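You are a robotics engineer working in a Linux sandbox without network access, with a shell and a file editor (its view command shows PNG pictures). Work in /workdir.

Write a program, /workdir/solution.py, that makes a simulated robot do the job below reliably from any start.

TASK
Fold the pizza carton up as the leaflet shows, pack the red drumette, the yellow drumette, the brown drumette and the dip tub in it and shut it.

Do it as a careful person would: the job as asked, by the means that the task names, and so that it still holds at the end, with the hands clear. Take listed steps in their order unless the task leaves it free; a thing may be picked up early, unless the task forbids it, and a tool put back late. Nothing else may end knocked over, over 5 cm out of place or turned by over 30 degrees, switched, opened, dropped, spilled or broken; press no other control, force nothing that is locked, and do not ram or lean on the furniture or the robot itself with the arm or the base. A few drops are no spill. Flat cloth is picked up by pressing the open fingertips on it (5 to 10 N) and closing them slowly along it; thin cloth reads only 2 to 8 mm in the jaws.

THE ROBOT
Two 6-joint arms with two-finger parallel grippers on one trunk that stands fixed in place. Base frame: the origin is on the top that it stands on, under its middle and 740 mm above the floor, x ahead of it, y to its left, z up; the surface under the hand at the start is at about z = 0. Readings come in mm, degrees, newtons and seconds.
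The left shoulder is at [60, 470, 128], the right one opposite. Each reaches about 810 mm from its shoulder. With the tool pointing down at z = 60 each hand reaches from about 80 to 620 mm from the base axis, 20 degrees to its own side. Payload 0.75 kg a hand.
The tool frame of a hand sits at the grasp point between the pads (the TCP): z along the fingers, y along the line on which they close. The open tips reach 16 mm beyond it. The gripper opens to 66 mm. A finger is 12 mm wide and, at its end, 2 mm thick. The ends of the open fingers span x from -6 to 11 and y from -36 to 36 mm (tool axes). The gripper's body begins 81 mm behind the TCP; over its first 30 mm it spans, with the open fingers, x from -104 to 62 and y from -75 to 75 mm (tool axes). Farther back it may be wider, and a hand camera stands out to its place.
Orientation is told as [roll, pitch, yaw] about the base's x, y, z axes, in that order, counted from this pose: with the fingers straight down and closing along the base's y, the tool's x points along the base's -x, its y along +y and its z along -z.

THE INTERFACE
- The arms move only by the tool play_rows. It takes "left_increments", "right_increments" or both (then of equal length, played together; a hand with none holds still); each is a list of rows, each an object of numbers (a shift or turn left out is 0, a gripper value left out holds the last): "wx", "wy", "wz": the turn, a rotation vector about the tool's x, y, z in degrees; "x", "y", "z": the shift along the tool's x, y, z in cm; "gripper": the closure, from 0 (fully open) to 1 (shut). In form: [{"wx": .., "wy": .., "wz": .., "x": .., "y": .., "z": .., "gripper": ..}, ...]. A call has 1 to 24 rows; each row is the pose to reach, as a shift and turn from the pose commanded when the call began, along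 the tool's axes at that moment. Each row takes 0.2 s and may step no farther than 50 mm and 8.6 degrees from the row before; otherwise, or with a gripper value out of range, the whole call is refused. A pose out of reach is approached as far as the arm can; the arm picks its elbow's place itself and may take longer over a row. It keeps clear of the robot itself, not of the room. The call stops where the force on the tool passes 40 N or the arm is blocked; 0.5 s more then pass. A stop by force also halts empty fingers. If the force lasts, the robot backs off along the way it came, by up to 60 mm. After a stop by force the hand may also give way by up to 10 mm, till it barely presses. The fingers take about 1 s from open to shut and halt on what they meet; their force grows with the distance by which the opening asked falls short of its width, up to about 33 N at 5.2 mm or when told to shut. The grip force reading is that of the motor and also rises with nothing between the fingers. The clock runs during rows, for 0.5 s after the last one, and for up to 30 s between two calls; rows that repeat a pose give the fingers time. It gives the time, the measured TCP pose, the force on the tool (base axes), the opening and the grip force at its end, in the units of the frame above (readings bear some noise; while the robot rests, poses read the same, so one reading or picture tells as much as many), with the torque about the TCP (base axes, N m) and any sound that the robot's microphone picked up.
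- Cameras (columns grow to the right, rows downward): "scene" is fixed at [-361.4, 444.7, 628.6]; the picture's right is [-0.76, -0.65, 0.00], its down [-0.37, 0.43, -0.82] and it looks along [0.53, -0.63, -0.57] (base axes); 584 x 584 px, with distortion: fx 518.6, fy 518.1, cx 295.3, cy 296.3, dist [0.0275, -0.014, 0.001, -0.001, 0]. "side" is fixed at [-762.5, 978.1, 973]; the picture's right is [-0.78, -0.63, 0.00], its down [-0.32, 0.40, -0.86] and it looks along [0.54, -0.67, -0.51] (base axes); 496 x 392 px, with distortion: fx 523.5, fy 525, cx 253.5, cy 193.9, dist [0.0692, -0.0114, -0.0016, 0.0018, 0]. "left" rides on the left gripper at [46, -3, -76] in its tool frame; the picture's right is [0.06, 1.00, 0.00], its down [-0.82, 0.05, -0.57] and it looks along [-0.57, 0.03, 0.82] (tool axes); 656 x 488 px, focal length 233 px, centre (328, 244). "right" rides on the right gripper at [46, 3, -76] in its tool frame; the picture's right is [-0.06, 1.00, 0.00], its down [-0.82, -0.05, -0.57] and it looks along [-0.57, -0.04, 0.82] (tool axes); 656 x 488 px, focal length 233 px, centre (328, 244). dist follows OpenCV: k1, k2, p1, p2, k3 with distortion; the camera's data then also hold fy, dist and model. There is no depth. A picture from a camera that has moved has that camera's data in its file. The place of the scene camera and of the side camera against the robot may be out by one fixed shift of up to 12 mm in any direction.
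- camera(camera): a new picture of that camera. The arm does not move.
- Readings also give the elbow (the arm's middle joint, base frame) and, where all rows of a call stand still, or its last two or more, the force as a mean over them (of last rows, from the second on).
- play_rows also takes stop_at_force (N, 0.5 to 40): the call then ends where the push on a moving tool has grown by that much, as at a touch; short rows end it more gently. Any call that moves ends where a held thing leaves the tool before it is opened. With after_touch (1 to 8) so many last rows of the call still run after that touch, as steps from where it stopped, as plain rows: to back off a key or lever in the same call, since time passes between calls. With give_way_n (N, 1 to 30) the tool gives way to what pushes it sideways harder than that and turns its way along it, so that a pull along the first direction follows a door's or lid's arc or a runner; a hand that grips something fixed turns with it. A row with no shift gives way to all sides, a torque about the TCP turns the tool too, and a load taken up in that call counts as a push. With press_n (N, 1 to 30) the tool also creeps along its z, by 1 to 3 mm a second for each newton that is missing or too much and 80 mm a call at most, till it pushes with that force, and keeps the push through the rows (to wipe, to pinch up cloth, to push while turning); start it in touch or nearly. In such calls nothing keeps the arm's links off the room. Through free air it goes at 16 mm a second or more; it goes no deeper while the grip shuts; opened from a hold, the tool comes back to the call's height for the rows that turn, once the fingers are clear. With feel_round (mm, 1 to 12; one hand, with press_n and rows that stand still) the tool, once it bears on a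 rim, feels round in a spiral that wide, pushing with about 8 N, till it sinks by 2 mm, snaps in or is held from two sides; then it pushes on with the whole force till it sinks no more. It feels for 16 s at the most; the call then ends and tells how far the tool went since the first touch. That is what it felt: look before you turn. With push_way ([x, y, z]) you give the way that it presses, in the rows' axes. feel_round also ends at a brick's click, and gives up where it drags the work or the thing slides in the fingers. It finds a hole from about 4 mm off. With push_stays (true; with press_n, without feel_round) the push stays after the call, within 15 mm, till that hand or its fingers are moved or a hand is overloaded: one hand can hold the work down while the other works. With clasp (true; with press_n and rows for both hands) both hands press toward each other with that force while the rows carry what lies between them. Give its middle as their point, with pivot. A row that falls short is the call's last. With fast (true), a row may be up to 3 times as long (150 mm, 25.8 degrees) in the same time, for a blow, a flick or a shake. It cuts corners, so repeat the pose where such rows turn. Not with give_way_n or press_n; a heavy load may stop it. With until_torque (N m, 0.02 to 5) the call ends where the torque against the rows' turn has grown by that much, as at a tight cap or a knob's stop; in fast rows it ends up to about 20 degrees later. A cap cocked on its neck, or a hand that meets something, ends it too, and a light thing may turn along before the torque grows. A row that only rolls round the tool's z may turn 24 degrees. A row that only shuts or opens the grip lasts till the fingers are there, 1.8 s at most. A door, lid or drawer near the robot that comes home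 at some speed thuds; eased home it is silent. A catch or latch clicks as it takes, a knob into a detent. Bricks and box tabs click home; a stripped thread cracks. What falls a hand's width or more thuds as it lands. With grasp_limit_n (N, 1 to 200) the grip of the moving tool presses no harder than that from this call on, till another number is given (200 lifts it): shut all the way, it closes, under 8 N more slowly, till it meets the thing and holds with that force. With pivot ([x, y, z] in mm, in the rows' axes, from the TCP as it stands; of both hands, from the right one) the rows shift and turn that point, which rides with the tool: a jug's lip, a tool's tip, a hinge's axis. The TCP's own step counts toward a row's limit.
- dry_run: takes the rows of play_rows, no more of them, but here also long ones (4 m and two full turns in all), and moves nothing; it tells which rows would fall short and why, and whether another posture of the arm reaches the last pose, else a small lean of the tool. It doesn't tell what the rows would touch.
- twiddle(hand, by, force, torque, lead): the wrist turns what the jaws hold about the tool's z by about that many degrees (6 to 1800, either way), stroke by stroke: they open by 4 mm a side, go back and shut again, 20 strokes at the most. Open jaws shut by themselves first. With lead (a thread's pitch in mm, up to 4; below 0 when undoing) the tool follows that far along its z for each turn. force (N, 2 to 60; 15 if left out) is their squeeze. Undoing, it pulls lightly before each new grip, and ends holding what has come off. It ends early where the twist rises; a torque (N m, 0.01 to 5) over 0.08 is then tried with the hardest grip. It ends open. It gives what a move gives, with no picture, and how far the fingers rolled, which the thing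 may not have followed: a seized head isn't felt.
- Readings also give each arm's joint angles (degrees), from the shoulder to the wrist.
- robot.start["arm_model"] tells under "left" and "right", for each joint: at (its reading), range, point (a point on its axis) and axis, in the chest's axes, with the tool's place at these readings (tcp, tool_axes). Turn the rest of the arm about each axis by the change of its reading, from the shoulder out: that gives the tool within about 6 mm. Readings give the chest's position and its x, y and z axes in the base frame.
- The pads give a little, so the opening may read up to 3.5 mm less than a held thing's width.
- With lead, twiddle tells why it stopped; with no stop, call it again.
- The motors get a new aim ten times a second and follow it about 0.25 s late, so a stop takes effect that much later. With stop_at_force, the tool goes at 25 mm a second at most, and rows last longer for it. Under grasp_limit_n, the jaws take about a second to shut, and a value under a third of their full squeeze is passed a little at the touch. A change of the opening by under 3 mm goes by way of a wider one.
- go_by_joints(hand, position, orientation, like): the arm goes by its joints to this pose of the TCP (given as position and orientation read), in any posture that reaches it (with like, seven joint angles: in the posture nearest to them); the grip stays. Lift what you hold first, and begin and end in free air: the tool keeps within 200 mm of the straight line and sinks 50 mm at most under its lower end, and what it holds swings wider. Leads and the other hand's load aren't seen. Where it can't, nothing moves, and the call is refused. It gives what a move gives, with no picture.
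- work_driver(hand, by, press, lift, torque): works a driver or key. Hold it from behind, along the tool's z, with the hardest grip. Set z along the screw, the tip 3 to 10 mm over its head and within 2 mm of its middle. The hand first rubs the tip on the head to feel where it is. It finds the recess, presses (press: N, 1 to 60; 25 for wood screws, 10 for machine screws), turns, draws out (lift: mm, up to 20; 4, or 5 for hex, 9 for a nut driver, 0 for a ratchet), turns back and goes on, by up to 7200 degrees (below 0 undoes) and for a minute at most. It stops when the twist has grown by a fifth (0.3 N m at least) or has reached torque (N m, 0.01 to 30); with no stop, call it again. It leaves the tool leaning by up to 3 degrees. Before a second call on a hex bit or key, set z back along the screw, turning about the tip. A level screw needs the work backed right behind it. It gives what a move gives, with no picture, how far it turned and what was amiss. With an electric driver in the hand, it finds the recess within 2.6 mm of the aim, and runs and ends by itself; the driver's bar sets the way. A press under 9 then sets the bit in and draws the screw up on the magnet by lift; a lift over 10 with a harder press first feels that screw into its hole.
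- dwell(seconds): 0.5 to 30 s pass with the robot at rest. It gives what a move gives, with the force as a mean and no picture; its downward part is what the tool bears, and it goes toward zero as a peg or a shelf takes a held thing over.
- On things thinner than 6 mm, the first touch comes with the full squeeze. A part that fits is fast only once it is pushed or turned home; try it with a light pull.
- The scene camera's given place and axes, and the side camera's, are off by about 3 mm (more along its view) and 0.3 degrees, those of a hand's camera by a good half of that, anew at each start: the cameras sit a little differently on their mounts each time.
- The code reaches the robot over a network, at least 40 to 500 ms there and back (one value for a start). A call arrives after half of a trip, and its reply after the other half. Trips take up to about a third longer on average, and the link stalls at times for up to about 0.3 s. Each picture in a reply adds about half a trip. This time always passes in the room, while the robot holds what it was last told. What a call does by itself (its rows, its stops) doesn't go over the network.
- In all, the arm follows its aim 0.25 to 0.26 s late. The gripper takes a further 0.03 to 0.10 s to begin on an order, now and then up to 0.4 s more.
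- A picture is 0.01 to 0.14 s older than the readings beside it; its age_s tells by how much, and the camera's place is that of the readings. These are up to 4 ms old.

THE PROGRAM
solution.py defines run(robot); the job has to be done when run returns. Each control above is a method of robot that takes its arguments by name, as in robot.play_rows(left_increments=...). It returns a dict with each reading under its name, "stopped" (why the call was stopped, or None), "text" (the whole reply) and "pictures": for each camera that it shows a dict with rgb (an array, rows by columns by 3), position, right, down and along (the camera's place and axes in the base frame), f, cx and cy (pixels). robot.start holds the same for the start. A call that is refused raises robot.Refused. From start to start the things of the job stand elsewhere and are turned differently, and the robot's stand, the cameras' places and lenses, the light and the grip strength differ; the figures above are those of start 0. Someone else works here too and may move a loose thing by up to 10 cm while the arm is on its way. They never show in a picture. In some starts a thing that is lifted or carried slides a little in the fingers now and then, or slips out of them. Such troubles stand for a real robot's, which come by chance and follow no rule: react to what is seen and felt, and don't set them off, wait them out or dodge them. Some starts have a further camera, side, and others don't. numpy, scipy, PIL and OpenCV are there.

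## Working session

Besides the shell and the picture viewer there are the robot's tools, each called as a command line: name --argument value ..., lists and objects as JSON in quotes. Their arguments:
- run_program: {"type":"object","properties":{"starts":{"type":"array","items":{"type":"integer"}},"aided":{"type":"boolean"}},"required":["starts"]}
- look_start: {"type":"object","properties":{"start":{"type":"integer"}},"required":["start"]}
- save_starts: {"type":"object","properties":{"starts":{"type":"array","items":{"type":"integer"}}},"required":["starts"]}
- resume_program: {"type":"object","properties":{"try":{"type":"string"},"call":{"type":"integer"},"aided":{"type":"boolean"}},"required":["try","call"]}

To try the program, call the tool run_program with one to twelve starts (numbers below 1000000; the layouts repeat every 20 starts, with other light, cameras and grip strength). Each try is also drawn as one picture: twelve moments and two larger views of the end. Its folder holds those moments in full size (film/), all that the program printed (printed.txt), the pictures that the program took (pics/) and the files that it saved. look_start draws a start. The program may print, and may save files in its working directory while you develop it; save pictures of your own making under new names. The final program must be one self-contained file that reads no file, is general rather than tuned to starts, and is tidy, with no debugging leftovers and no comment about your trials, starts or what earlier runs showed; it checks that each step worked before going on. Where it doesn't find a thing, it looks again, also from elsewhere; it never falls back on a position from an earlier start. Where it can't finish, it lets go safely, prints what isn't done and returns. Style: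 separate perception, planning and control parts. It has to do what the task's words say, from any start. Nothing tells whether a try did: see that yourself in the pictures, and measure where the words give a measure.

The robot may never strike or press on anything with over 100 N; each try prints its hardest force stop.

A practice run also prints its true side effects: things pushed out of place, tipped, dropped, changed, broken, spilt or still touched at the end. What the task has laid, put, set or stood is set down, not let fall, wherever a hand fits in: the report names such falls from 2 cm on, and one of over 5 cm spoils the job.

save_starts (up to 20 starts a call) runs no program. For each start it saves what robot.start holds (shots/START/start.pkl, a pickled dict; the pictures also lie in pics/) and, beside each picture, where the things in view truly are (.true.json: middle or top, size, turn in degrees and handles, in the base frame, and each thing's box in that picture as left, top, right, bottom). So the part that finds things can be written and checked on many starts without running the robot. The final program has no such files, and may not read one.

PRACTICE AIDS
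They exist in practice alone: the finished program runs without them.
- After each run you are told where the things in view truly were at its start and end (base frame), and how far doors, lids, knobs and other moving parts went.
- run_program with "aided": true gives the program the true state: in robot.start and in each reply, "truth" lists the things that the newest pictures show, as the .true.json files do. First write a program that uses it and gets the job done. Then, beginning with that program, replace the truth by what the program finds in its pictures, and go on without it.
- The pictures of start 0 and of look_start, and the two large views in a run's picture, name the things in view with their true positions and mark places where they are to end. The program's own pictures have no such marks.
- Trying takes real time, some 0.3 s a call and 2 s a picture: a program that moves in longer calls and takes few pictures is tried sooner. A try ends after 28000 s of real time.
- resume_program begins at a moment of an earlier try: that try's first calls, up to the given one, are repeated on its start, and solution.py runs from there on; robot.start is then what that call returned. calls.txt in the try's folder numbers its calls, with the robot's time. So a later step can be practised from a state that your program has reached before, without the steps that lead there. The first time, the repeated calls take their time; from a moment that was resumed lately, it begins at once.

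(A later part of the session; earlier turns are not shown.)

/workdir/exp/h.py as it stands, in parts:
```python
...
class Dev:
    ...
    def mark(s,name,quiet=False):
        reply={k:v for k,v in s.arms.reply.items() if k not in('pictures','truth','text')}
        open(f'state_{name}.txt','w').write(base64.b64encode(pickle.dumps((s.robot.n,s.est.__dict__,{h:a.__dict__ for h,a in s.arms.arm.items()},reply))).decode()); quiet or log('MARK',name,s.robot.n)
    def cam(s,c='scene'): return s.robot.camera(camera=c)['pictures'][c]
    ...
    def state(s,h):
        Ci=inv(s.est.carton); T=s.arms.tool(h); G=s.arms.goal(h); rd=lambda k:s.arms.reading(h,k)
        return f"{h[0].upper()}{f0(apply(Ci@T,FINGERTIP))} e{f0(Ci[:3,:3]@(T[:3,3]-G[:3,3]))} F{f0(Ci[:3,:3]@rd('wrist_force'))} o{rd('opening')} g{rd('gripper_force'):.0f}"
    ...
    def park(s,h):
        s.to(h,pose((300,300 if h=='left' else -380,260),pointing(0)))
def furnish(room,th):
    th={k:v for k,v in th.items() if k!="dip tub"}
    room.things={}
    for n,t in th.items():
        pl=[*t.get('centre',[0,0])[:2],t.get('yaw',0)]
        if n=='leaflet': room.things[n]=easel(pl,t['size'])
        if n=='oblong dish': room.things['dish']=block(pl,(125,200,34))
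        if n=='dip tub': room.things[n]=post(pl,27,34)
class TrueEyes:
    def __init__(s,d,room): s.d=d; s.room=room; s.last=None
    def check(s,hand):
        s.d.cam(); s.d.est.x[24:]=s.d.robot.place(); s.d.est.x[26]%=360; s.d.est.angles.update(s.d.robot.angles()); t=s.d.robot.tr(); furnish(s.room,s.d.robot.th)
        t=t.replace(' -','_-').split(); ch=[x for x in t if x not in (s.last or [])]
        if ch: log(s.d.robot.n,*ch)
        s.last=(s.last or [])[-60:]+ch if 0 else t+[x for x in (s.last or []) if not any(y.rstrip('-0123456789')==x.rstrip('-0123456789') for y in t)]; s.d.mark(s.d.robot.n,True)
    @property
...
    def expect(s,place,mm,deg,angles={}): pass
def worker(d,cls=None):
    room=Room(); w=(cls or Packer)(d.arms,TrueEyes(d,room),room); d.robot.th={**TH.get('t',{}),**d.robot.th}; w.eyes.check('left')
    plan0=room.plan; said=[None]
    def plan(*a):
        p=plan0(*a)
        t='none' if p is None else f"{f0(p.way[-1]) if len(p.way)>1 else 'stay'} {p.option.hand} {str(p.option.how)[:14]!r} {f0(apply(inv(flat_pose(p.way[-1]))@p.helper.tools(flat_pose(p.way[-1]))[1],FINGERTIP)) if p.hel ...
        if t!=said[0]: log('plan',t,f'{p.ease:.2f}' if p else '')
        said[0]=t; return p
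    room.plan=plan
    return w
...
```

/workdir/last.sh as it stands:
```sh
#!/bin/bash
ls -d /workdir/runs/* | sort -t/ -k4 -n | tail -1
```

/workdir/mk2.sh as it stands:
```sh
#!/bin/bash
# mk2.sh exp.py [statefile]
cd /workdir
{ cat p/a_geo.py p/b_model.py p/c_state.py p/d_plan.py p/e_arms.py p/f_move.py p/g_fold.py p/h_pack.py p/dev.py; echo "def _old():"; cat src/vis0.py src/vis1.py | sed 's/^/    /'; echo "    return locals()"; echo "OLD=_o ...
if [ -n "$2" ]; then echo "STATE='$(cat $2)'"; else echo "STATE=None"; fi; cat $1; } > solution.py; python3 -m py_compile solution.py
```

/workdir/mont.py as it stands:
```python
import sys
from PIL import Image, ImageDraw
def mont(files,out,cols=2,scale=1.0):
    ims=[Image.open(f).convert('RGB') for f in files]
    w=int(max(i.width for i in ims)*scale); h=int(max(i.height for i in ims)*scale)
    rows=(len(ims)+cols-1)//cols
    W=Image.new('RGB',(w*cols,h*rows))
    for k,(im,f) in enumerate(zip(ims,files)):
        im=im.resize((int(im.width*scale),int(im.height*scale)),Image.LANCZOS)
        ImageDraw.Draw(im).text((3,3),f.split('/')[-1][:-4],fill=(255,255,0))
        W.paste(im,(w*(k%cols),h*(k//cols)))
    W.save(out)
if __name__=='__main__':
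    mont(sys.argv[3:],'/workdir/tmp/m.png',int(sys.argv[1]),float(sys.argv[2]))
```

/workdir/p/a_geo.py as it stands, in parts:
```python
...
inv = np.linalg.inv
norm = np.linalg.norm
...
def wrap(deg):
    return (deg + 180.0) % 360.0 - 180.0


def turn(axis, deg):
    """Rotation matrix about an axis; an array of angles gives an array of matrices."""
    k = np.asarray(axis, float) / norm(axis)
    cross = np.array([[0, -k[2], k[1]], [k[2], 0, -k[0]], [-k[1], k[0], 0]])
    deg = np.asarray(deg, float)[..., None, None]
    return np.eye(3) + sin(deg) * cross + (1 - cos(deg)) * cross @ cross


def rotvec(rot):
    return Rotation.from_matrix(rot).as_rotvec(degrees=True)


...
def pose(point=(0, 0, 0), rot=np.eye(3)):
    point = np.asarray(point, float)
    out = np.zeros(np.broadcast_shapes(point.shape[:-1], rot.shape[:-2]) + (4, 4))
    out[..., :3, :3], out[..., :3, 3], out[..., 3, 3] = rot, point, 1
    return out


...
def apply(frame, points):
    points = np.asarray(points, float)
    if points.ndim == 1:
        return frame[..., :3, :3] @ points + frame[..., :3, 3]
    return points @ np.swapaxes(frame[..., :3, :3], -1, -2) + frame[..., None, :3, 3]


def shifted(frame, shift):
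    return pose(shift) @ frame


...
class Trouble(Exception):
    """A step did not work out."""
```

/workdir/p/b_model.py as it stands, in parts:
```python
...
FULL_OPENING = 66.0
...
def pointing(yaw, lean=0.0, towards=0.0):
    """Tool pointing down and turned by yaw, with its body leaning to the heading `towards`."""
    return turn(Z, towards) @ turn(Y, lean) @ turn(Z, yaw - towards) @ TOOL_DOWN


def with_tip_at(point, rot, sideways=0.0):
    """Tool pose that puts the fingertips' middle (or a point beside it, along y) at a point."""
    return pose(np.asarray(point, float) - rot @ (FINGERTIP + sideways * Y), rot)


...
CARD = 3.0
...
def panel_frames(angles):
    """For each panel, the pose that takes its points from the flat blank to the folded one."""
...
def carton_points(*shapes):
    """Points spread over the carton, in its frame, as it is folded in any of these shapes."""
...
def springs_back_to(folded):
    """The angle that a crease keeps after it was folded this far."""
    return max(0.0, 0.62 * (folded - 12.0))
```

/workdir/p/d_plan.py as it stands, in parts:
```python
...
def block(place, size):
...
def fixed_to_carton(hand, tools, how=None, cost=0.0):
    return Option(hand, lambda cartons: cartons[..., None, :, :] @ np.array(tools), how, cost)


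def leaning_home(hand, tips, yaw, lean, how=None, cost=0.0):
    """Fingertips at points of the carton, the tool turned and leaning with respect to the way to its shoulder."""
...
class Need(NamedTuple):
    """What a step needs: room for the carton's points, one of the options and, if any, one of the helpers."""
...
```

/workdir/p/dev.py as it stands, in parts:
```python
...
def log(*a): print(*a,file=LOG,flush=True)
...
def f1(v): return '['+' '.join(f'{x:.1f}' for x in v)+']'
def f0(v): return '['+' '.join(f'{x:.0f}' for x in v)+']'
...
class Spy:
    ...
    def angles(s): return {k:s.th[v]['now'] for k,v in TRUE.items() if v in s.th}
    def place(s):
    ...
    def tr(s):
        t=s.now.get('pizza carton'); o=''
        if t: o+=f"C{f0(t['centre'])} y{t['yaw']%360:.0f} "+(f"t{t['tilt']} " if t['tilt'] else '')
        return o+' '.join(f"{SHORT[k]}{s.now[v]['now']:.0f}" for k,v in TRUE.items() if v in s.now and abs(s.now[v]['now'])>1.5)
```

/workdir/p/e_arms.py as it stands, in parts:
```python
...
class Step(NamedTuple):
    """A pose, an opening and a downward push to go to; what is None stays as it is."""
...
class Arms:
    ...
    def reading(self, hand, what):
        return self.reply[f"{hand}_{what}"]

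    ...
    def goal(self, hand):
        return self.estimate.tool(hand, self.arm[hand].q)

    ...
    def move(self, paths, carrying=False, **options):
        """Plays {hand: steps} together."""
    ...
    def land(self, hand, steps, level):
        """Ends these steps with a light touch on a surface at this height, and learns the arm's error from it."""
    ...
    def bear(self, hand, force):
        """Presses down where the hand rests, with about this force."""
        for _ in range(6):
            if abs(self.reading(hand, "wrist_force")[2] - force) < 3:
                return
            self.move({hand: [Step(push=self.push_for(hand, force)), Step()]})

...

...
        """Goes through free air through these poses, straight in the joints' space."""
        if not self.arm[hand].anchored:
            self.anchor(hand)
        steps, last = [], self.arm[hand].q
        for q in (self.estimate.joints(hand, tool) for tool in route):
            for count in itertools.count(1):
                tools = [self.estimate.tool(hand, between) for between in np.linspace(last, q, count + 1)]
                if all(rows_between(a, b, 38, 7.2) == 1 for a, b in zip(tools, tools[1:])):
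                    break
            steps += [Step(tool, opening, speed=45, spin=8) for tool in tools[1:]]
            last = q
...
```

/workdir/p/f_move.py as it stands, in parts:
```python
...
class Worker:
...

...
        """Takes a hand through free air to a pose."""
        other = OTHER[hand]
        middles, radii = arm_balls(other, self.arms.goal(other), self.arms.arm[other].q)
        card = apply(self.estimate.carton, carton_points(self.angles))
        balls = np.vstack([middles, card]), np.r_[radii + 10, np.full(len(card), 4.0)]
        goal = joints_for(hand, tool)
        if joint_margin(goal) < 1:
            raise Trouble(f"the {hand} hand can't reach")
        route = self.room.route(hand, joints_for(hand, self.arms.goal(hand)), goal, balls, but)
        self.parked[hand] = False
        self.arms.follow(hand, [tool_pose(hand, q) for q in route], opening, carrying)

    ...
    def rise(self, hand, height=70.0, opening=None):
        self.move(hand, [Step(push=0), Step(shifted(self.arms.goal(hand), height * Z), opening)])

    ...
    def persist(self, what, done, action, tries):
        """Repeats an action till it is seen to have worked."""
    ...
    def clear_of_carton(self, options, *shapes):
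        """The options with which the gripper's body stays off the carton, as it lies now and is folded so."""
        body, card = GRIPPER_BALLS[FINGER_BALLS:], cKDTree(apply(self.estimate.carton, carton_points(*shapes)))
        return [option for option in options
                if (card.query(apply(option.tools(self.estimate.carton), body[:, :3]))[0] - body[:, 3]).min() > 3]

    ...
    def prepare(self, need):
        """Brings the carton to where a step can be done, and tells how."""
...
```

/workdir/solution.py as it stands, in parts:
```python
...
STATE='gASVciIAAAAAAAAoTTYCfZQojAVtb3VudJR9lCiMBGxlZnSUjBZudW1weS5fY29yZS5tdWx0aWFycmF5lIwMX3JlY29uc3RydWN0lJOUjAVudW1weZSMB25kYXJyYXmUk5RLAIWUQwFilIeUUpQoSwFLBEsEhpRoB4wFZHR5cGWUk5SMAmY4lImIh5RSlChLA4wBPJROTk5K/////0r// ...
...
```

View /workdir/tmp/a.png

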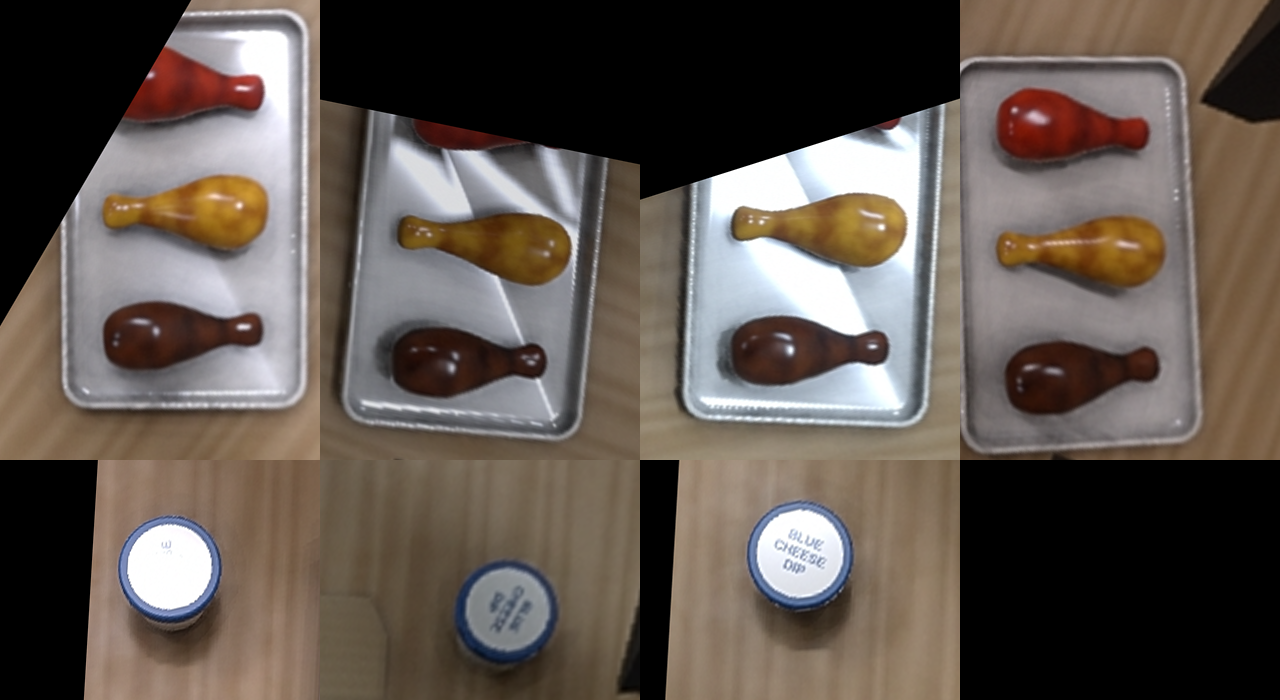

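```bash
cd /workdir && cat > p/h_pack.py <<'E'

# ======================================================================================
# Skills: packing and shutting
# ======================================================================================

TUB = "dip tub"
BERTHS = {"red drumette": (-47, -23, 90), "yellow drumette": (0, -23, -90), "brown drumette": (47, -23, 90), TUB: (24, 47, 90)}
CARRY_HEIGHT = 72.0


def grips(name):
    """(tool pose in the thing's frame, cost): across the thick end of a drumette, or across the tub."""
    tip = (0, 0, 13) if name == TUB else (-17, 0, 6)
    return [(with_tip_at(tip, turn(Y, sway) @ pointing(yaw)), abs(sway)) for yaw in (0, 180) for sway in (0, -18, 18, -32, 32)]


def lid_point(wall, lid, flap, x, off):
    """A point off the flap's outer face, two thirds of the way to its edge."""
    return apply(panel_frames({"back wall": wall, "lid": lid, "flap": flap})["flap"], [x, 322, -off])


class Packer(Folder):
    """Packs the carton and shuts it."""

    def _picks(self, name):
        """The ways to pick a thing up: (hand, the thing's turn against the one seen, grip, cost)."""
        found = []
        for hand, spun, (grip, cost) in itertools.product(HANDS, range(0, 360, 30) if name == TUB else [0], grips(name)):
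            tool = self.eyes.things[name] @ pose(rot=turn(Z, spun)) @ grip
            ease = self.room.ease(hand, np.array([[shifted(tool, CARRY_HEIGHT * Z), tool]]), (name, "dish"))[0]
            if ease > 0.3:
                found.append((hand, spun, grip, cost + 250 * (1 - ease)))
        return found

    def _pick(self, name, hand, spun, grip):
        def tool():
            return self.eyes.things[name] @ pose(rot=turn(Z, spun)) @ grip

        self.reach(hand, shifted(tool(), CARRY_HEIGHT * Z), 66 if name == TUB else 54)
        self.eyes.spot(name, hand)
        self.move(hand, [Step(shifted(tool(), 40 * Z), speed=15), Step(tool(), speed=9), Step(opening=0), Step(), Step()],
                  grasp_limit_n=16)
        if self.arms.reading(hand, "opening") < 20:
            raise Trouble(f"the {name} isn't in the fingers")
        self.move(hand, [Step(shifted(tool(), CARRY_HEIGHT * Z), speed=14)], carrying=True)

    def _put(self, hand, tool):
        wider = min(FULL_OPENING, self.arms.reading(hand, "opening") + 8)
        self.move(hand, [Step(shifted(tool, CARRY_HEIGHT * Z), speed=12), Step(shifted(tool, 10 * Z), speed=12),
                         Step(shifted(tool, -Z), speed=4), Step()], carrying=True)
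        self.move(hand, [Step(opening=wider), Step(), Step(shifted(tool, CARRY_HEIGHT * Z), speed=12)])

    def pack(self, name):
        x, y, yaw = BERTHS[name]
        best = {}
        for hand, spun, grip, cost in sorted(self._picks(name), key=lambda pick: -pick[3]):
            for about in (0, 180):
                tool = pose((x, y, CARD), turn(Z, yaw + about)) @ grip
                best[hand, about, grip.tobytes()] = fixed_to_carton(hand, [shifted(tool, CARRY_HEIGHT * Z), tool], (spun, grip),
                                                                    cost + about / 10)
        option = self.prepare(Need(carton_points(self.angles), self.clear_of_carton(list(best.values()), self.angles))).option
        hand = option.hand
        self._pick(name, hand, *option.how)
        self.reach(hand, option.tools(self.estimate.carton)[0], carrying=True)
        self.eyes.check(hand)
        self._put(hand, option.tools(self.estimate.carton)[1])
        self.eyes.spot(name, hand)

    def _lid_arc(self, x, top):
        """Fingertip points behind the flap that swing the back wall up, and then the lid over to this angle."""
        wall, lid, flap = (self.angles[name] for name in ("back wall", "lid", "flap"))
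        bent = min(max(lid + 14, 1.1 * (lid + 14)), top)
        shapes = [*np.linspace((wall, lid), (90, bent), 6), *np.linspace((90, bent), (90, top), 5)[1:]]
        ready = lid_point(wall, lid, flap, x, 24)
        return np.array([ready + 50 * Z, ready, *(lid_point(*shape, flap + 3, x, 4) for shape in shapes)])

    def bend_lid(self, top=64.0):
        """One hand rests on the front wall while the other swings the lid over, so that it comes back less far."""
        options = [leaning_home(hand, self._lid_arc(x, top)[[0, 1, 4, 7, 11]], yaw, lean, (x, yaw, lean), abs(x) / 3)
                   for hand in HANDS for x in (0, -45, 45) for yaw in (-90, 0, 90) for lean in (0, 20)]
        pins = [fixed_to_carton(hand, [with_tip_at((x, -84, 51), pointing(yaw, 42, towards)) @ pose(-back * Z) for back in (45, 0)],
                                cost=abs(x) / 3)
                for hand in HANDS for x in (0, -50, 50) for yaw in (90, 270) for towards in (-90, -55, -125)]
        shapes = [self.angles] + [{**self.angles, "back wall": wall, "lid": lid} for wall, lid in ((60, 10), (90, 15), (90, top))]
        _, option, pin, _ = self.prepare(Need(carton_points(*shapes), options, self.clear_of_carton(pins, shapes[-1])))
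        hand, holder, (x, *how) = option.hand, pin.hand, option.how
        self.park(hand)
        self.reach(holder, pin.tools(self.estimate.carton)[0], 0)
        self.eyes.check(holder)
        above, down = pin.tools(self.estimate.carton)
        self.arms.arm[holder].bearing = 0
        self.arms.land(holder, [Step(above), Step(shifted(down, 8 * Z), speed=12), Step(down, speed=3)], 51.0)
        self.arms.bear(holder, 18)
        tools = leaning_home(hand, self._lid_arc(x, top), *how).tools(self.estimate.carton)
        self.reach(hand, tools[0], 0)
        self.move(hand, [Step(tool, speed=16) for tool in (*tools[1:], *tools[-2:3:-1])])
        self.rise(hand, 50)
        self.move(holder, [Step(push=0), Step(above)])
        self.eyes.expect(self.estimate.place, 4, 2, {"back wall": 40, "lid": springs_back_to(top)})
        self.eyes.check(hand)

    def _shutting(self, flip, sway, x=0.0):
        """Steps, in the carton's frame, with which the front finger swings the lid down, tucks the flap in
        behind the inner wall, and hands over to the other finger on the lid."""
        def step(tip, lean, opening, speed):
            rot = turn(Y, sway) @ turn(X, lean) @ pointing(90 - 90 * flip)
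            return Step(with_tip_at(tip, rot, -flip * opening / 2), opening, speed=speed)

        arc = self._lid_arc(x, 62)
        swing = [step(tip, lean, opening, 16) for tip, lean, opening in zip(arc, np.r_[np.zeros(7), 5, 12, 20, 26, 30],
                                                                          np.r_[np.full(8, 10), 19, 28, 37, 46])]
        tuck = [step(lid_point(90, lid, flap, x, 1), 30, 46, 4)
                for lid, flap in ((64, self.angles["flap"] + 12), (66, 72), (67, 86), (69, 98), (72, 106), (76, 106), (79, 104))]
        press = [step((x, y, z), lean, 40, 4) for y, z, lean in ((-79, 55, 24), (-84, 56, 12), (-86, 56, -6))]
        return swing, tuck, press

    def shut(self):
        """One hand swings the lid down and tucks the flap in while the other stands behind the back wall."""
        options = []
        for hand, flip, sway in itertools.product(HANDS, (1, -1), (0, -25, 25)):
            swing, tuck, press = self._shutting(flip, sway)
            options.append(fixed_to_carton(hand, [step.pose for step in (swing[-1], tuck[3], tuck[-1], press[-1])], (flip, sway), abs(sway)))
        stops = [fixed_to_carton(hand, [with_tip_at(tip, pointing(yaw, 12, 90)) for tip in ((0, 112, 90), (0, 112, 28), (0, 95, 28))])
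                 for hand in HANDS for yaw in (0, 90, 180, 270)]
        _, option, stop, _ = self.prepare(Need(carton_points(self.angles), options, stops))
        hand, backer = option.hand, stop.hand

        def placed(steps):
            return [step._replace(pose=self.estimate.carton @ step.pose) for step in steps]

        self.park(backer)
        swing, tuck, press = self._shutting(*option.how)
        self.reach(hand, placed(swing)[0].pose, 10)
        self.eyes.check(hand)
        self.move(hand, placed(swing)[1:])
        self.eyes.expect(self.estimate.place, 6, 2, {"back wall": 86, "lid": 64})
        self.eyes.check(hand)
        self.reach(backer, stop.tools(self.estimate.carton)[0], 0)
        self.eyes.check(backer)
        self.move(backer, [Step(tool, speed=speed) for tool, speed in zip(stop.tools(self.estimate.carton), (25, 15, 5))])
        self.move(hand, placed(tuck))
        self.move(hand, placed(press) + [Step(push=8), Step()])
        self.rise(hand)
        self.move(backer, [Step(tool, speed=12) for tool in stop.tools(self.estimate.carton)[1::-1]])
        self.eyes.expect(self.estimate.place, 4, 2, {"back wall": 88, "lid": 88, "flap": 88})
        self.eyes.check(hand)
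E
python3 - <<'E'
s=open('p/f_move.py').read()
s=s.replace("def reach(self, hand, tool, opening=None, but=()):","def reach(self, hand, tool, opening=None, but=(), carrying=False):").replace("for q in route], opening)","for q in route], opening, carrying)")
open('p/f_move.py','w').write(s)
s=open('p/e_arms.py').read()
s=s.replace("def follow(self, hand, route, opening=None):","def follow(self, hand, route, opening=None, carrying=False):").replace("            last = q\n        self.move({hand: steps})","            last = q\n        self.move({hand: steps}, carrying)")
open('p/e_arms.py','w').write(s)
s=open('exp/h.py').read()
s=s.replace("room.things[n]=block(pl,(125,200,34))","room.things['dish']=block(pl,(125,200,34))").replace("(cls or Folder)","(cls or Packer)")
s=s.replace("    def expect(s,place","""    @property
    def things(s): return {n:pose([*t['centre'][:2],t['foot_top_z'][0]],turn(Z,t['yaw'] if n!=TUB else 0)) for n,t in s.d.robot.th.items() if n in BERTHS}
    def spot(s,name,hand):
        s.d.cam(hand); t=s.d.robot.th[name]; log(s.d.robot.n,name[:3],f0(apply(inv(s.d.est.carton),t['centre'])),round(wrap(t['yaw']-s.d.est.place[2])),t['tilt'])
    def expect(s,place""")
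s=s.replace("{p.option.hand} {p.option.how}","{p.option.hand} {str(p.option.how)[:14]!r}")
open('exp/h.py','w').write(s)
s=open('off.py').read()
s=s.replace("(cls or Folder)","(cls or Packer)").replace("room.things[n]=block(pl,(125,200,34))","room.things['dish']=block(pl,(125,200,34))")
open('off.py','w').write(s)
E
sed -i 's#p/g_fold.py p/dev.py#p/g_fold.py p/h_pack.py p/dev.py#' mk2.sh
cat > exp/g11.py <<'E'
def run(robot):
    d=Dev(robot,STATE); w=worker(d); A=w.angles
    w.park('left'); w.park('right'); w.eyes.check('left')
    d.robot.th[TUB]=dict(centre=[474,-37,17],yaw=0,foot_top_z=[0,33],tilt=0)
    for n in BERTHS: w.pack(n)
    d.mark('packed')
    w.bend_lid(); d.mark('bent')
E
./mk2.sh exp/g11.py runs/074_start3/state_back.txt; cat exp/th3.py | cut -c1-300
```

```text
TH={"t":{'dip tub': {'name': 'dip tub', 'centre': [333.0, -114.0, 17.0], 'size': [52.0, 52.0, 33.0], 'yaw': -118.0, 'tilt': 0, 'foot_top_z': [0.0, 33.0], 'box': [189, 135, 244, 186]}, 'oblong dish': {'name': 'oblong dish', 'centre': [231.0, 108.0, 6.0], 'size': [125.0, 200.0, 12.0], 'yaw': 105.0, 't
```

resume_program --try "074_start3" --call 566 --aided true

```text
start 3: the program crashed; ended at 1236 s after 9 calls; force stops 0; side effects: wb wing0 was dropped, not set down; red drumette was let fall 5 cm into its place; picture: runs/075_start3/film.png
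truly, at the start (base frame, mm): pizza carton middle [135.0, -239.0, 2.0], turned 179.0 degrees; red drumette middle [171.0, 93.0, 18.0], turned 101.0 degrees; pizza carton inside top [135.0, -241.0, 3.0], turned 179.0 degrees; yellow drumette middle [231.0, 108.0, 19.0], turned -77.0 degrees; brown drumette middle [290.0, 124.0, 18.0], turned 109.0 degrees; dip tub middle [333.0, -114.0, 17.0], turned -118.0 degrees; oblong dish middle [231.0, 108.0, 6.0], turned 105.0 degrees; pizza carton left front ear middle [252.0, -128.0, 2.0], turned to -0.0 degrees (shut 90.0, open 0.0); pizza carton inner wall middle [137.0, -74.0, 2.0], turned to 0.0 degrees (shut 90.0, open 0.0); pizza carton wall top middle [136.0, -101.0, 2.0], turned to -0.0 degrees (shut 90.0, open 0.0); pizza carton front wall middle [136.0, -129.0, 2.0], turned to -0.0 degrees (shut 90.0, open 0.0); pizza carton left side middle [251.0, -240.0, 2.0], turned to 0.0 degrees (shut 90.0, open 0.0); leaflet middle [551.0, -169.0, 133.0], turned -110.0 degrees; pizza carton left back ear middle [249.0, -351.0, 2.0], turned to 0.0 degrees (shut 90.0, open 0.0); pizza carton right front ear middle [21.0, -126.0, 2.0], turned to -0.0 degrees (shut 90.0, open 0.0); pizza carton back wall middle [134.0, -350.0, 2.0], turned to -0.0 degrees (shut 90.0, open 0.0)
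truly, at the end (base frame, mm): pizza carton middle [337.0, -106.0, 2.0], turned 161.0 degrees; red drumette middle [176.0, 74.0, 18.0], turned 110.0 degrees; pizza carton inside top [337.0, -108.0, 3.0], turned 161.0 degrees; yellow drumette middle [231.0, 108.0, 19.0], turned -77.0 degrees; brown drumette middle [290.0, 124.0, 18.0], turned 109.0 degrees; dip tub middle [474.0, -37.0, 17.0], turned -158.0 degrees; oblong dish middle [231.0, 108.0, 6.0], turned 105.0 degrees; pizza carton right side middle [250.0, -77.0, 26.0], turned to 89.1 degrees (shut 90.0, open 0.0); pizza carton wall top middle [364.0, -27.0, 50.0], turned to 88.3 degrees (shut 90.0, open 0.0); pizza carton front wall middle [365.0, -24.0, 26.0], turned to 89.4 degrees (shut 90.0, open 0.0); pizza carton inner wall middle [363.0, -31.0, 26.0], turned to 90.9 degrees (shut 90.0, open 0.0); pizza carton right back ear middle [249.0, -165.0, 26.0], turned to 89.0 degrees (shut 90.0, open 0.0); pizza carton back wall middle [303.0, -208.0, 14.0], turned to 31.4 degrees (shut 90.0, open 0.0); pizza carton left side middle [424.0, -136.0, 26.0], turned to 89.1 degrees (shut 90.0, open 0.0); pizza carton right lid wing middle [195.0, -260.0, 86.0], turned to 97.2 degrees (shut 90.0, open 0.0); pizza carton left back ear middle [371.0, -207.0, 26.0], turned to 86.8 degrees (shut 90.0, open 0.0)
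truly, parts that move: pizza carton left front ear turns from 90 (shut) to 0 (open) degrees: -0 at the start, -0 to -0 on the way, -0 at the end; pizza carton inner wall turns from 90 (shut) to 0 (open) degrees: 0 at the start, 0 to 90.9 on the way, 90.9 at the end; pizza carton wall top turns from 90 (shut) to 0 (open) degrees: -0 at the start, -0 to 88.3 on the way, 88.3 at the end; pizza carton front wall turns from 90 (shut) to 0 (open) degrees: -0 at the start, -0 to 89.4 on the way, 89.4 at the end; pizza carton left side turns from 90 (shut) to 0 (open) degrees: 0 at the start, 0 to 89.1 on the way, 89.1 at the end; pizza carton left back ear turns from 90 (shut) to 0 (open) degrees: 0 at the start, 0 to 87 on the way, 86.8 at the end; pizza carton right front ear turns from 90 (shut) to 0 (open) degrees: -0 at the start, -0 to -0 on the way, -0 at the end; pizza carton back wall turns from 90 (shut) to 0 (open) degrees: -0 at the start, -0.2 to 85.7 on the way, 31.4 at the end
Traceback (most recent call last):
  File "solution.py", line 1704, in run
    for n in BERTHS: w.pack(n)
                     ~~~~~~^^^
  File "solution.py", line 1322, in pack
    self._pick(name, hand, *option.how)
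    ~~~~~~~~~~^^^^^^^^^^^^^^^^^^^^^^^^^
  File "solution.py", line 1304, in _pick
    self.move(hand, [Step(shifted(tool(), CARRY_HEIGHT * Z), speed=14)], carrying=True)
    ~~~~~~~~~^^^^^^^^^^^^^^^^^^^^^^^^^^^^^^^^^^^^^^^^^^^^^^^^^^^^^^^^^^^^^^^^^^^^^^^^^^
  File "solution.py", line 814, in move
    self.arms.move({hand: steps}, **options)
    ~~~~~~~~~~~~~~^^^^^^^^^^^^^^^^^^^^^^^^^^
  File "solution.py", line 709, in move
    self._play(aims, carrying, options)
    ~~~~~~~~~~^^^^^^^^^^^^^^^^^^^^^^^^^
  File "solution.py", line 729, in _play
    raise Trouble(stopped)
<run_path>.Trouble: stopped in row 6 (right hand): the held thing left the tool; the commanded pose is now the measured one
```

```bash
cd /workdir && cat $(./last.sh)/log.txt | cut -c1-170
```

```text
567 C[337_-106 2] y161 LS89 RS89 LBE87 RBE89 FW89 WT88 IW91 BW31 FL39 LW95
570 RW97
plan stay right '(0, array([[ -'  1.00
573 red [222 -134 18] -60 0
```

```bash
cd /workdir && R=$(./last.sh); ls $R/pics $R/film; tail -9 $R/calls.txt; python3 mont.py 2 1 $(ls $R/pics/*right.png | tail -1) $(ls $R/film/* | tail -4 | head -3)
```

```text
/workdir/runs/075_start3/film:
00_1050s.png
01_1107s.png
02_1107s.png
03_1171s.png
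04_1171s.png
05_1213s.png
06_1213s.png
07_1213s.png
08_1213s.png
09_1220s.png
10_1220s.png
11_1236s.png

/workdir/runs/075_start3/pics:
639_scene.json
639_scene.png
640_scene.json
640_scene.png
643_scene.json
643_scene.png
646_right.json
646_right.png
567 1213.4 s camera
568 1217.6 s play_rows
569 1220.1 s play_rows
570 1220.2 s camera
571 1226.4 s play_rows
572 1228.8 s play_rows
573 1228.9 s camera
574 1233.1 s play_rows
575 1235.9 s play_rows
```

View /workdir/tmp/m.png

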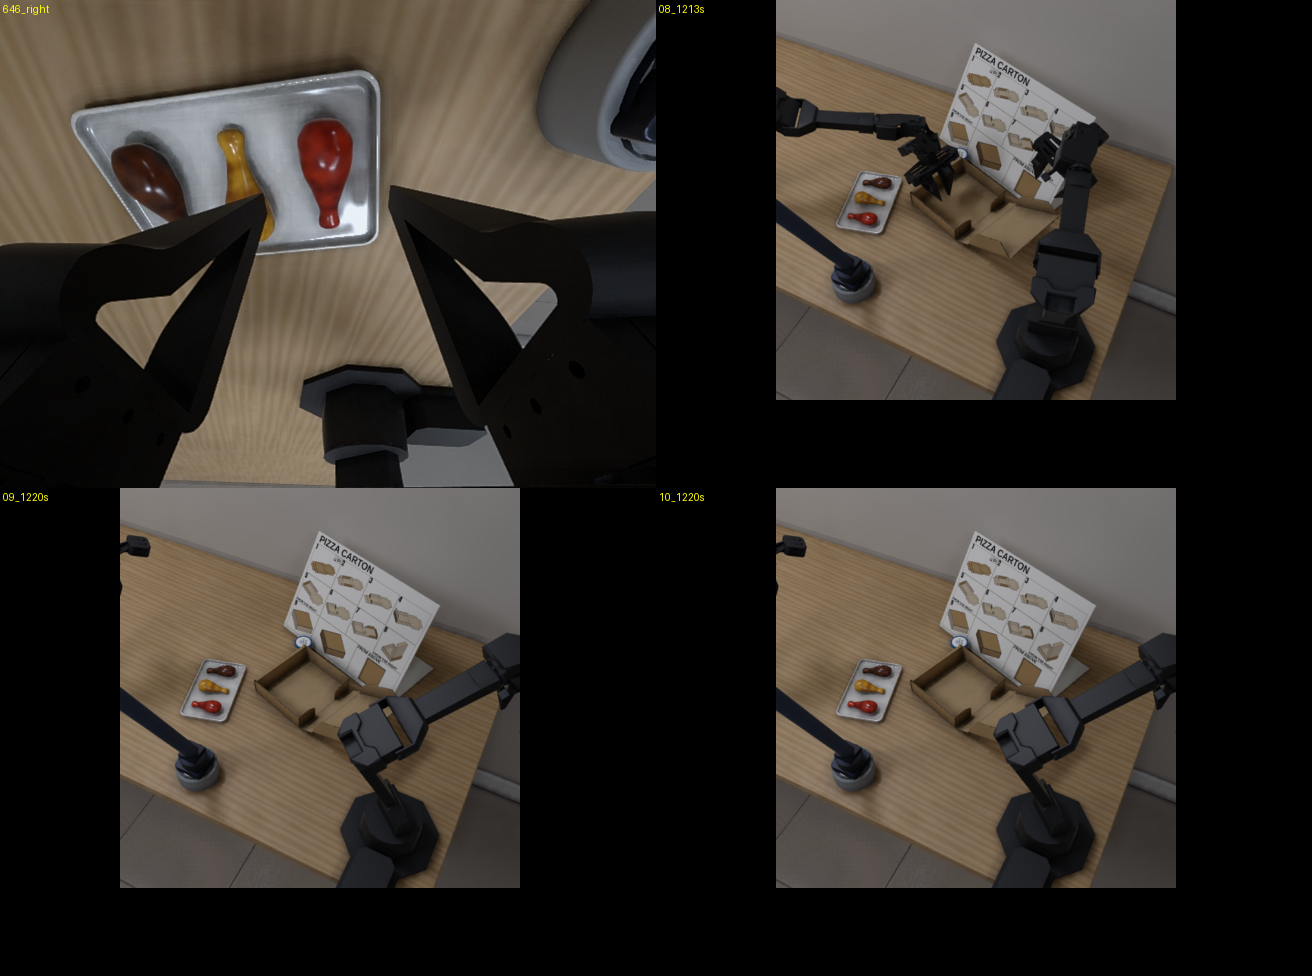

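```bash
cd /workdir && cat > exp/g12.py <<'E'
def run(robot):
    d=Dev(robot,STATE); w=worker(d); A=w.angles; h='right'; n='red drumette'
    d.cam(h); T=w.eyes.things[n]; g=[x for x in w._picks(n) if x[0]==h]; g=min(g,key=lambda x:norm(rotvec((T@x[2])[:3,:3].T@d.arms.goal(h)[:3,:3])))
    tool=T@g[2]
    def say():
        t=d.robot.th[n]; L=inv(d.arms.tool(h)); log(d.robot.n,'in tool',f1(apply(L,t['centre'])),t['centre'],t['yaw'],t['tilt'],t['foot_top_z'],'o',d.arms.reading(h,'opening'),'g',d.arms.reading(h,'gripper_force'),f0(d.arms.reading(h,'wrist_force')))
    say(); w.move(h,[Step(shifted(tool,40*Z),speed=15),Step(tool,speed=9)]); d.cam(h); say()
    w.move(h,[Step(opening=0),Step(),Step()],grasp_limit_n=16); d.cam(h); say()
    for z in (4,10,20,30,30):
        w.move(h,[Step(shifted(tool,z*Z),speed=14),Step()]); say()
    d.cam(h)
E
ls runs/075_start3/state*; ./mk2.sh exp/g12.py runs/075_start3/state_570.txt; sed -i 's/^    d.cam(h); T=/    d.cam(); T=/' exp/g12.py;  sed -i 's/^    say(); w.move/    w.reach(h,shifted(tool,72*Z),54); say(); w.move/; s/g=min(g,key=.*/g=min(g,key=lambda x:x[3])/' exp/g12.py; ./mk2.sh exp/g12.py runs/075_start3/state_570.txt
```

```text
runs/075_start3/state_567.txt
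runs/075_start3/state_570.txt
```

resume_program --try "075_start3" --call 570 --aided true

```text
start 3: the program ran to its end; ended at 1239 s after 14 calls; force stops 0; side effects: wb wing0 is still touched; picture: runs/076_start3/film.png
truly, at the start (base frame, mm): pizza carton middle [135.0, -239.0, 2.0], turned 179.0 degrees; red drumette middle [171.0, 93.0, 18.0], turned 101.0 degrees; pizza carton inside top [135.0, -241.0, 3.0], turned 179.0 degrees; yellow drumette middle [231.0, 108.0, 19.0], turned -77.0 degrees; brown drumette middle [290.0, 124.0, 18.0], turned 109.0 degrees; dip tub middle [333.0, -114.0, 17.0], turned -118.0 degrees; oblong dish middle [231.0, 108.0, 6.0], turned 105.0 degrees; pizza carton left front ear middle [252.0, -128.0, 2.0], turned to -0.0 degrees (shut 90.0, open 0.0); pizza carton inner wall middle [137.0, -74.0, 2.0], turned to 0.0 degrees (shut 90.0, open 0.0); pizza carton wall top middle [136.0, -101.0, 2.0], turned to -0.0 degrees (shut 90.0, open 0.0); pizza carton front wall middle [136.0, -129.0, 2.0], turned to -0.0 degrees (shut 90.0, open 0.0); pizza carton left side middle [251.0, -240.0, 2.0], turned to 0.0 degrees (shut 90.0, open 0.0); leaflet middle [551.0, -169.0, 133.0], turned -110.0 degrees; pizza carton left back ear middle [249.0, -351.0, 2.0], turned to 0.0 degrees (shut 90.0, open 0.0); pizza carton right front ear middle [21.0, -126.0, 2.0], turned to -0.0 degrees (shut 90.0, open 0.0); pizza carton back wall middle [134.0, -350.0, 2.0], turned to -0.0 degrees (shut 90.0, open 0.0)
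truly, at the end (base frame, mm): pizza carton middle [337.0, -106.0, 2.0], turned 161.0 degrees; red drumette middle [170.0, 92.0, 50.0], turned 100.0 degrees; pizza carton inside top [337.0, -108.0, 3.0], turned 161.0 degrees; yellow drumette middle [231.0, 108.0, 19.0], turned -77.0 degrees; brown drumette middle [290.0, 124.0, 18.0], turned 109.0 degrees; dip tub middle [474.0, -37.0, 17.0], turned -158.0 degrees; oblong dish middle [231.0, 108.0, 6.0], turned 105.0 degrees; pizza carton right side middle [250.0, -77.0, 26.0], turned to 89.1 degrees (shut 90.0, open 0.0); pizza carton wall top middle [364.0, -27.0, 50.0], turned to 88.3 degrees (shut 90.0, open 0.0); pizza carton front wall middle [365.0, -24.0, 26.0], turned to 89.4 degrees (shut 90.0, open 0.0); pizza carton inner wall middle [363.0, -31.0, 26.0], turned to 90.9 degrees (shut 90.0, open 0.0); pizza carton right back ear middle [249.0, -165.0, 26.0], turned to 89.0 degrees (shut 90.0, open 0.0); pizza carton back wall middle [303.0, -208.0, 14.0], turned to 31.4 degrees (shut 90.0, open 0.0); pizza carton left side middle [424.0, -136.0, 26.0], turned to 89.1 degrees (shut 90.0, open 0.0); pizza carton right lid wing middle [195.0, -260.0, 86.0], turned to 97.2 degrees (shut 90.0, open 0.0); pizza carton left back ear middle [371.0, -207.0, 26.0], turned to 86.8 degrees (shut 90.0, open 0.0)
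truly, parts that move: pizza carton left front ear turns from 90 (shut) to 0 (open) degrees: -0 at the start, -0 to 89.6 on the way, 89.6 at the end; pizza carton inner wall turns from 90 (shut) to 0 (open) degrees: 0 at the start, 0 to 90.9 on the way, 90.9 at the end; pizza carton wall top turns from 90 (shut) to 0 (open) degrees: -0 at the start, -0 to 88.3 on the way, 88.3 at the end; pizza carton front wall turns from 90 (shut) to 0 (open) degrees: -0 at the start, -0 to 89.4 on the way, 89.4 at the end; pizza carton left side turns from 90 (shut) to 0 (open) degrees: 0 at the start, 0 to 89.1 on the way, 89.1 at the end; pizza carton left back ear turns from 90 (shut) to 0 (open) degrees: 0 at the start, 0 to 86.8 on the way, 86.8 at the end; pizza carton right front ear turns from 90 (shut) to 0 (open) degrees: -0 at the start, -0 to -0 on the way, -0 at the end; pizza carton back wall turns from 90 (shut) to 0 (open) degrees: -0 at the start, -0 to 31.4 on the way, 31.4 at the end
```

```bash
cd /workdir && R=$(./last.sh); cat $R/log.txt | cut -c1-170; python3 mont.py 3 0.65 $(ls $R/pics/*right.png | tail -3)
```

```text
571 C[337_-106 2] y161 WT88 FL39 LW95 RW97
574 in tool [-14.4 0.1 82.0] [171.0, 93.0, 18.0] 101.0 0 [4.0, 32.0] o 54.0 g 0.1 [-1 -7 -1]
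576 in tool [-13.6 -0.1 9.7] [171.0, 93.0, 18.0] 101.0 0 [4.0, 32.0] o 54.0 g 0.0 [1 3 2]
578 in tool [-15.0 0.3 5.6] [170.0, 93.0, 18.0] 100.0 0 [4.0, 32.0] o 35.1 g 14.5 [0 2 6]
579 in tool [-14.7 0.4 5.3] [170.0, 91.0, 20.0] 100.0 0 [6.0, 34.0] o 35.1 g 14.6 [0 2 -3]
580 in tool [-14.5 0.8 5.3] [170.0, 92.0, 29.0] 100.0 0 [15.0, 43.0] o 35.1 g 13.8 [0 0 -3]
581 in tool [-15.1 0.3 5.8] [170.0, 92.0, 38.0] 100.0 0 [24.0, 52.0] o 35.1 g 14.6 [-1 1 -4]
582 in tool [-14.9 0.5 5.1] [170.0, 92.0, 49.0] 100.0 0 [35.0, 63.0] o 35.1 g 14.4 [-0 -0 -3]
583 in tool [-14.5 0.5 5.1] [170.0, 92.0, 50.0] 100.0 0 [35.0, 64.0] o 35.1 g 14.9 [-0 0 -3]
```

View /workdir/tmp/m.png

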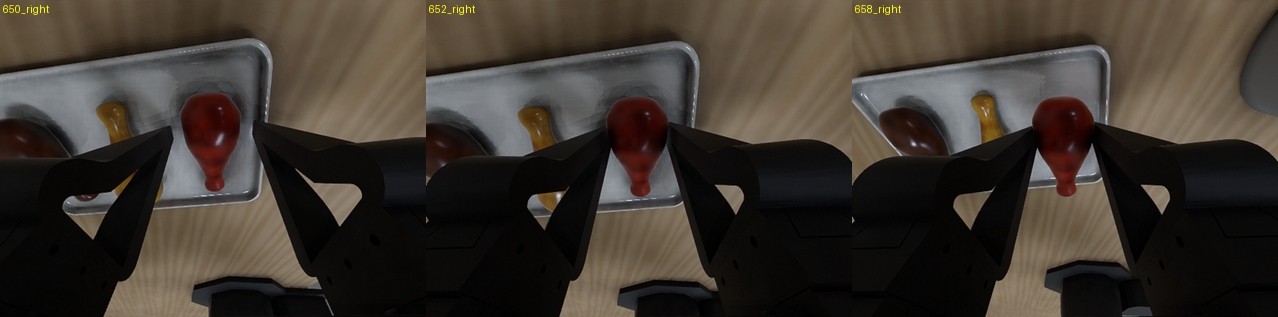

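```bash
cd /workdir && sed -i 's/grasp_limit_n=16)/grasp_limit_n=24)/' p/h_pack.py && cat > exp/g11.py <<'E'
def run(robot):
    d=Dev(robot,STATE); w=worker(d); A=w.angles
    d.robot.th[TUB]=dict(centre=[474,-37,17],yaw=0,foot_top_z=[0,33],tilt=0)
    for n in BERTHS: w.persist(n,lambda:np.abs(apply(inv(d.est.carton),w.eyes.things[n][:3,3])).max()<75,lambda:w.pack(n),3)
    d.mark('packed')
    w.bend_lid(); d.mark('bent')
E
./mk2.sh exp/g11.py runs/075_start3/state_570.txt
```

```text
(no output)
```

resume_program --try "075_start3" --call 570 --aided true

```text
start 3: the program ran to its end; ended at 1378 s after 66 calls; force stops 0; side effects: none; picture: runs/077_start3/film.png
truly, at the start (base frame, mm): pizza carton middle [135.0, -239.0, 2.0], turned 179.0 degrees; red drumette middle [171.0, 93.0, 18.0], turned 101.0 degrees; pizza carton inside top [135.0, -241.0, 3.0], turned 179.0 degrees; yellow drumette middle [231.0, 108.0, 19.0], turned -77.0 degrees; brown drumette middle [290.0, 124.0, 18.0], turned 109.0 degrees; dip tub middle [333.0, -114.0, 17.0], turned -118.0 degrees; oblong dish middle [231.0, 108.0, 6.0], turned 105.0 degrees; pizza carton left front ear middle [252.0, -128.0, 2.0], turned to -0.0 degrees (shut 90.0, open 0.0); pizza carton inner wall middle [137.0, -74.0, 2.0], turned to 0.0 degrees (shut 90.0, open 0.0); pizza carton wall top middle [136.0, -101.0, 2.0], turned to -0.0 degrees (shut 90.0, open 0.0); pizza carton front wall middle [136.0, -129.0, 2.0], turned to -0.0 degrees (shut 90.0, open 0.0); pizza carton left side middle [251.0, -240.0, 2.0], turned to 0.0 degrees (shut 90.0, open 0.0); leaflet middle [551.0, -169.0, 133.0], turned -110.0 degrees; pizza carton left back ear middle [249.0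, -351.0, 2.0], turned to 0.0 degrees (shut 90.0, open 0.0); pizza carton right front ear middle [21.0, -126.0, 2.0], turned to -0.0 degrees (shut 90.0, open 0.0); pizza carton back wall middle [134.0, -350.0, 2.0], turned to -0.0 degrees (shut 90.0, open 0.0)
truly, at the end (base frame, mm): pizza carton middle [338.0, -109.0, 2.0], turned 178.0 degrees; red drumette middle [387.0, -89.0, 17.0], turned -94.0 degrees; pizza carton inside top [338.0, -110.0, 3.0], turned 178.0 degrees; yellow drumette middle [340.0, -85.0, 18.0], turned 89.0 degrees; brown drumette middle [291.0, -80.0, 17.0], turned -92.0 degrees; dip tub middle [314.0, -155.0, 20.0], turned -87.0 degrees; pizza carton wall top middle [340.0, -25.0, 50.0], turned to 88.2 degrees (shut 90.0, open 0.0); pizza carton front wall middle [341.0, -22.0, 26.0], turned to 89.4 degrees (shut 90.0, open 0.0); pizza carton inner wall middle [340.0, -29.0, 26.0], turned to 90.9 degrees (shut 90.0, open 0.0); pizza carton lid flap middle [331.0, -320.0, 186.0], turned to 39.1 degrees (shut 90.0, open 0.0); oblong dish middle [230.0, 108.0, 6.0], turned 105.0 degrees; pizza carton right side middle [246.0, -106.0, 26.0], turned to 89.1 degrees (shut 90.0, open 0.0); pizza carton left lid wing middle [418.0, -267.0, 110.0], turned to 94.6 degrees (shut 90.0, open 0.0); pizza carton lid middle [332.0, -279.0, 97.0], turned to 23.2 degrees (shut 90.0, open 0.0); pizza carton left side middle [430.0, -111.0, 26.0], turned to 89.1 degrees (shut 90.0, open 0.0); pizza carton right lid wing middle [248.0, -262.0, 110.0], turned to 97.2 degrees (shut 90.0, open 0.0)
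truly, parts that move: pizza carton left front ear turns from 90 (shut) to 0 (open) degrees: -0 at the start, -0 to 89.6 on the way, 89.6 at the end; pizza carton inner wall turns from 90 (shut) to 0 (open) degrees: 0 at the start, 0 to 90.9 on the way, 90.9 at the end; pizza carton wall top turns from 90 (shut) to 0 (open) degrees: -0 at the start, -0 to 88.3 on the way, 88.2 at the end; pizza carton front wall turns from 90 (shut) to 0 (open) degrees: -0 at the start, -0 to 89.5 on the way, 89.4 at the end; pizza carton left side turns from 90 (shut) to 0 (open) degrees: 0 at the start, 0 to 89.1 on the way, 89.1 at the end; pizza carton left back ear turns from 90 (shut) to 0 (open) degrees: 0 at the start, 0 to 86.8 on the way, 86.6 at the end; pizza carton right front ear turns from 90 (shut) to 0 (open) degrees: -0 at the start, -0 to 89.7 on the way, 89.6 at the end; pizza carton back wall turns from 90 (shut) to 0 (open) degrees: -0 at the start, -0 to 31.4 on the way, 29 at the end
dip tub: the dip tub isn't in the fingers
```

```bash
cd /workdir && R=$(./last.sh); cat $R/log.txt | cut -c1-170
```

```text
571 C[337_-106 2] y161 WT88 FL39 LW95 RW97
plan stay right '(0, array([[ -'  1.00
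575 red [222 -134 18] -60 0
580 LS89 RS89 LBE87 RBE89 FW89 IW91 BW31
583 red [-47 -22 17] 89 0
plan stay right '(0, array([[-0'  1.00
585 yel [170 -168 19] 122 0
593 yel [-0 -24 18] -88 0
plan stay left '(0, array([[ 1'  1.00
596 bro [119 -203 18] -52 0
603 bro [49 -26 17] 91 0
plan stay left '(330, array([['  1.00
605 dip [-107 -110 17] 41 0
PRINT dip tub: the dip tub isn't in the fingers
609 C[338_-109 y178 BW29
plan stay right '(180, array([['  0.70
613 dip [-131 -104 17] 7 0
620 dip [23 47 20] 95 0
MARK packed 620
plan stay right '(-45, -90, 0)' [50 -84 51] 0.70
623 RFE90
636 LID23
MARK bent 636
```

```bash
cd /workdir
cat >> exp/h.py <<'E'
def fine(d,w,keep,n=2,least=3,cam='scene'):
    mv=w.move
    def move(h,steps,**k):
        if len(steps)<least: return mv(h,steps,**k)
        for i in range(0,len(steps),n):
            mv(h,steps[i:i+n],**k)
            if cam: d.cam(cam)
            log(d.robot.n,d.state(h),'|',*[x for x in d.robot.tr().replace(' -','_-').split() if x.startswith(keep)])
    w.move=move
E
cat > exp/g13.py <<'E'
def run(robot):
    d=Dev(robot,STATE); w=worker(d); A=w.angles
    fine(d,w,('C','t','y','BW','LID','FL','LW','RW'))
    w.shut(); d.mark('shut'); d.robot.dwell(seconds=5); w.eyes.check('left')
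E
./mk2.sh exp/g13.py runs/077_start3/state_bent.txt
```

```text
(no output)
```

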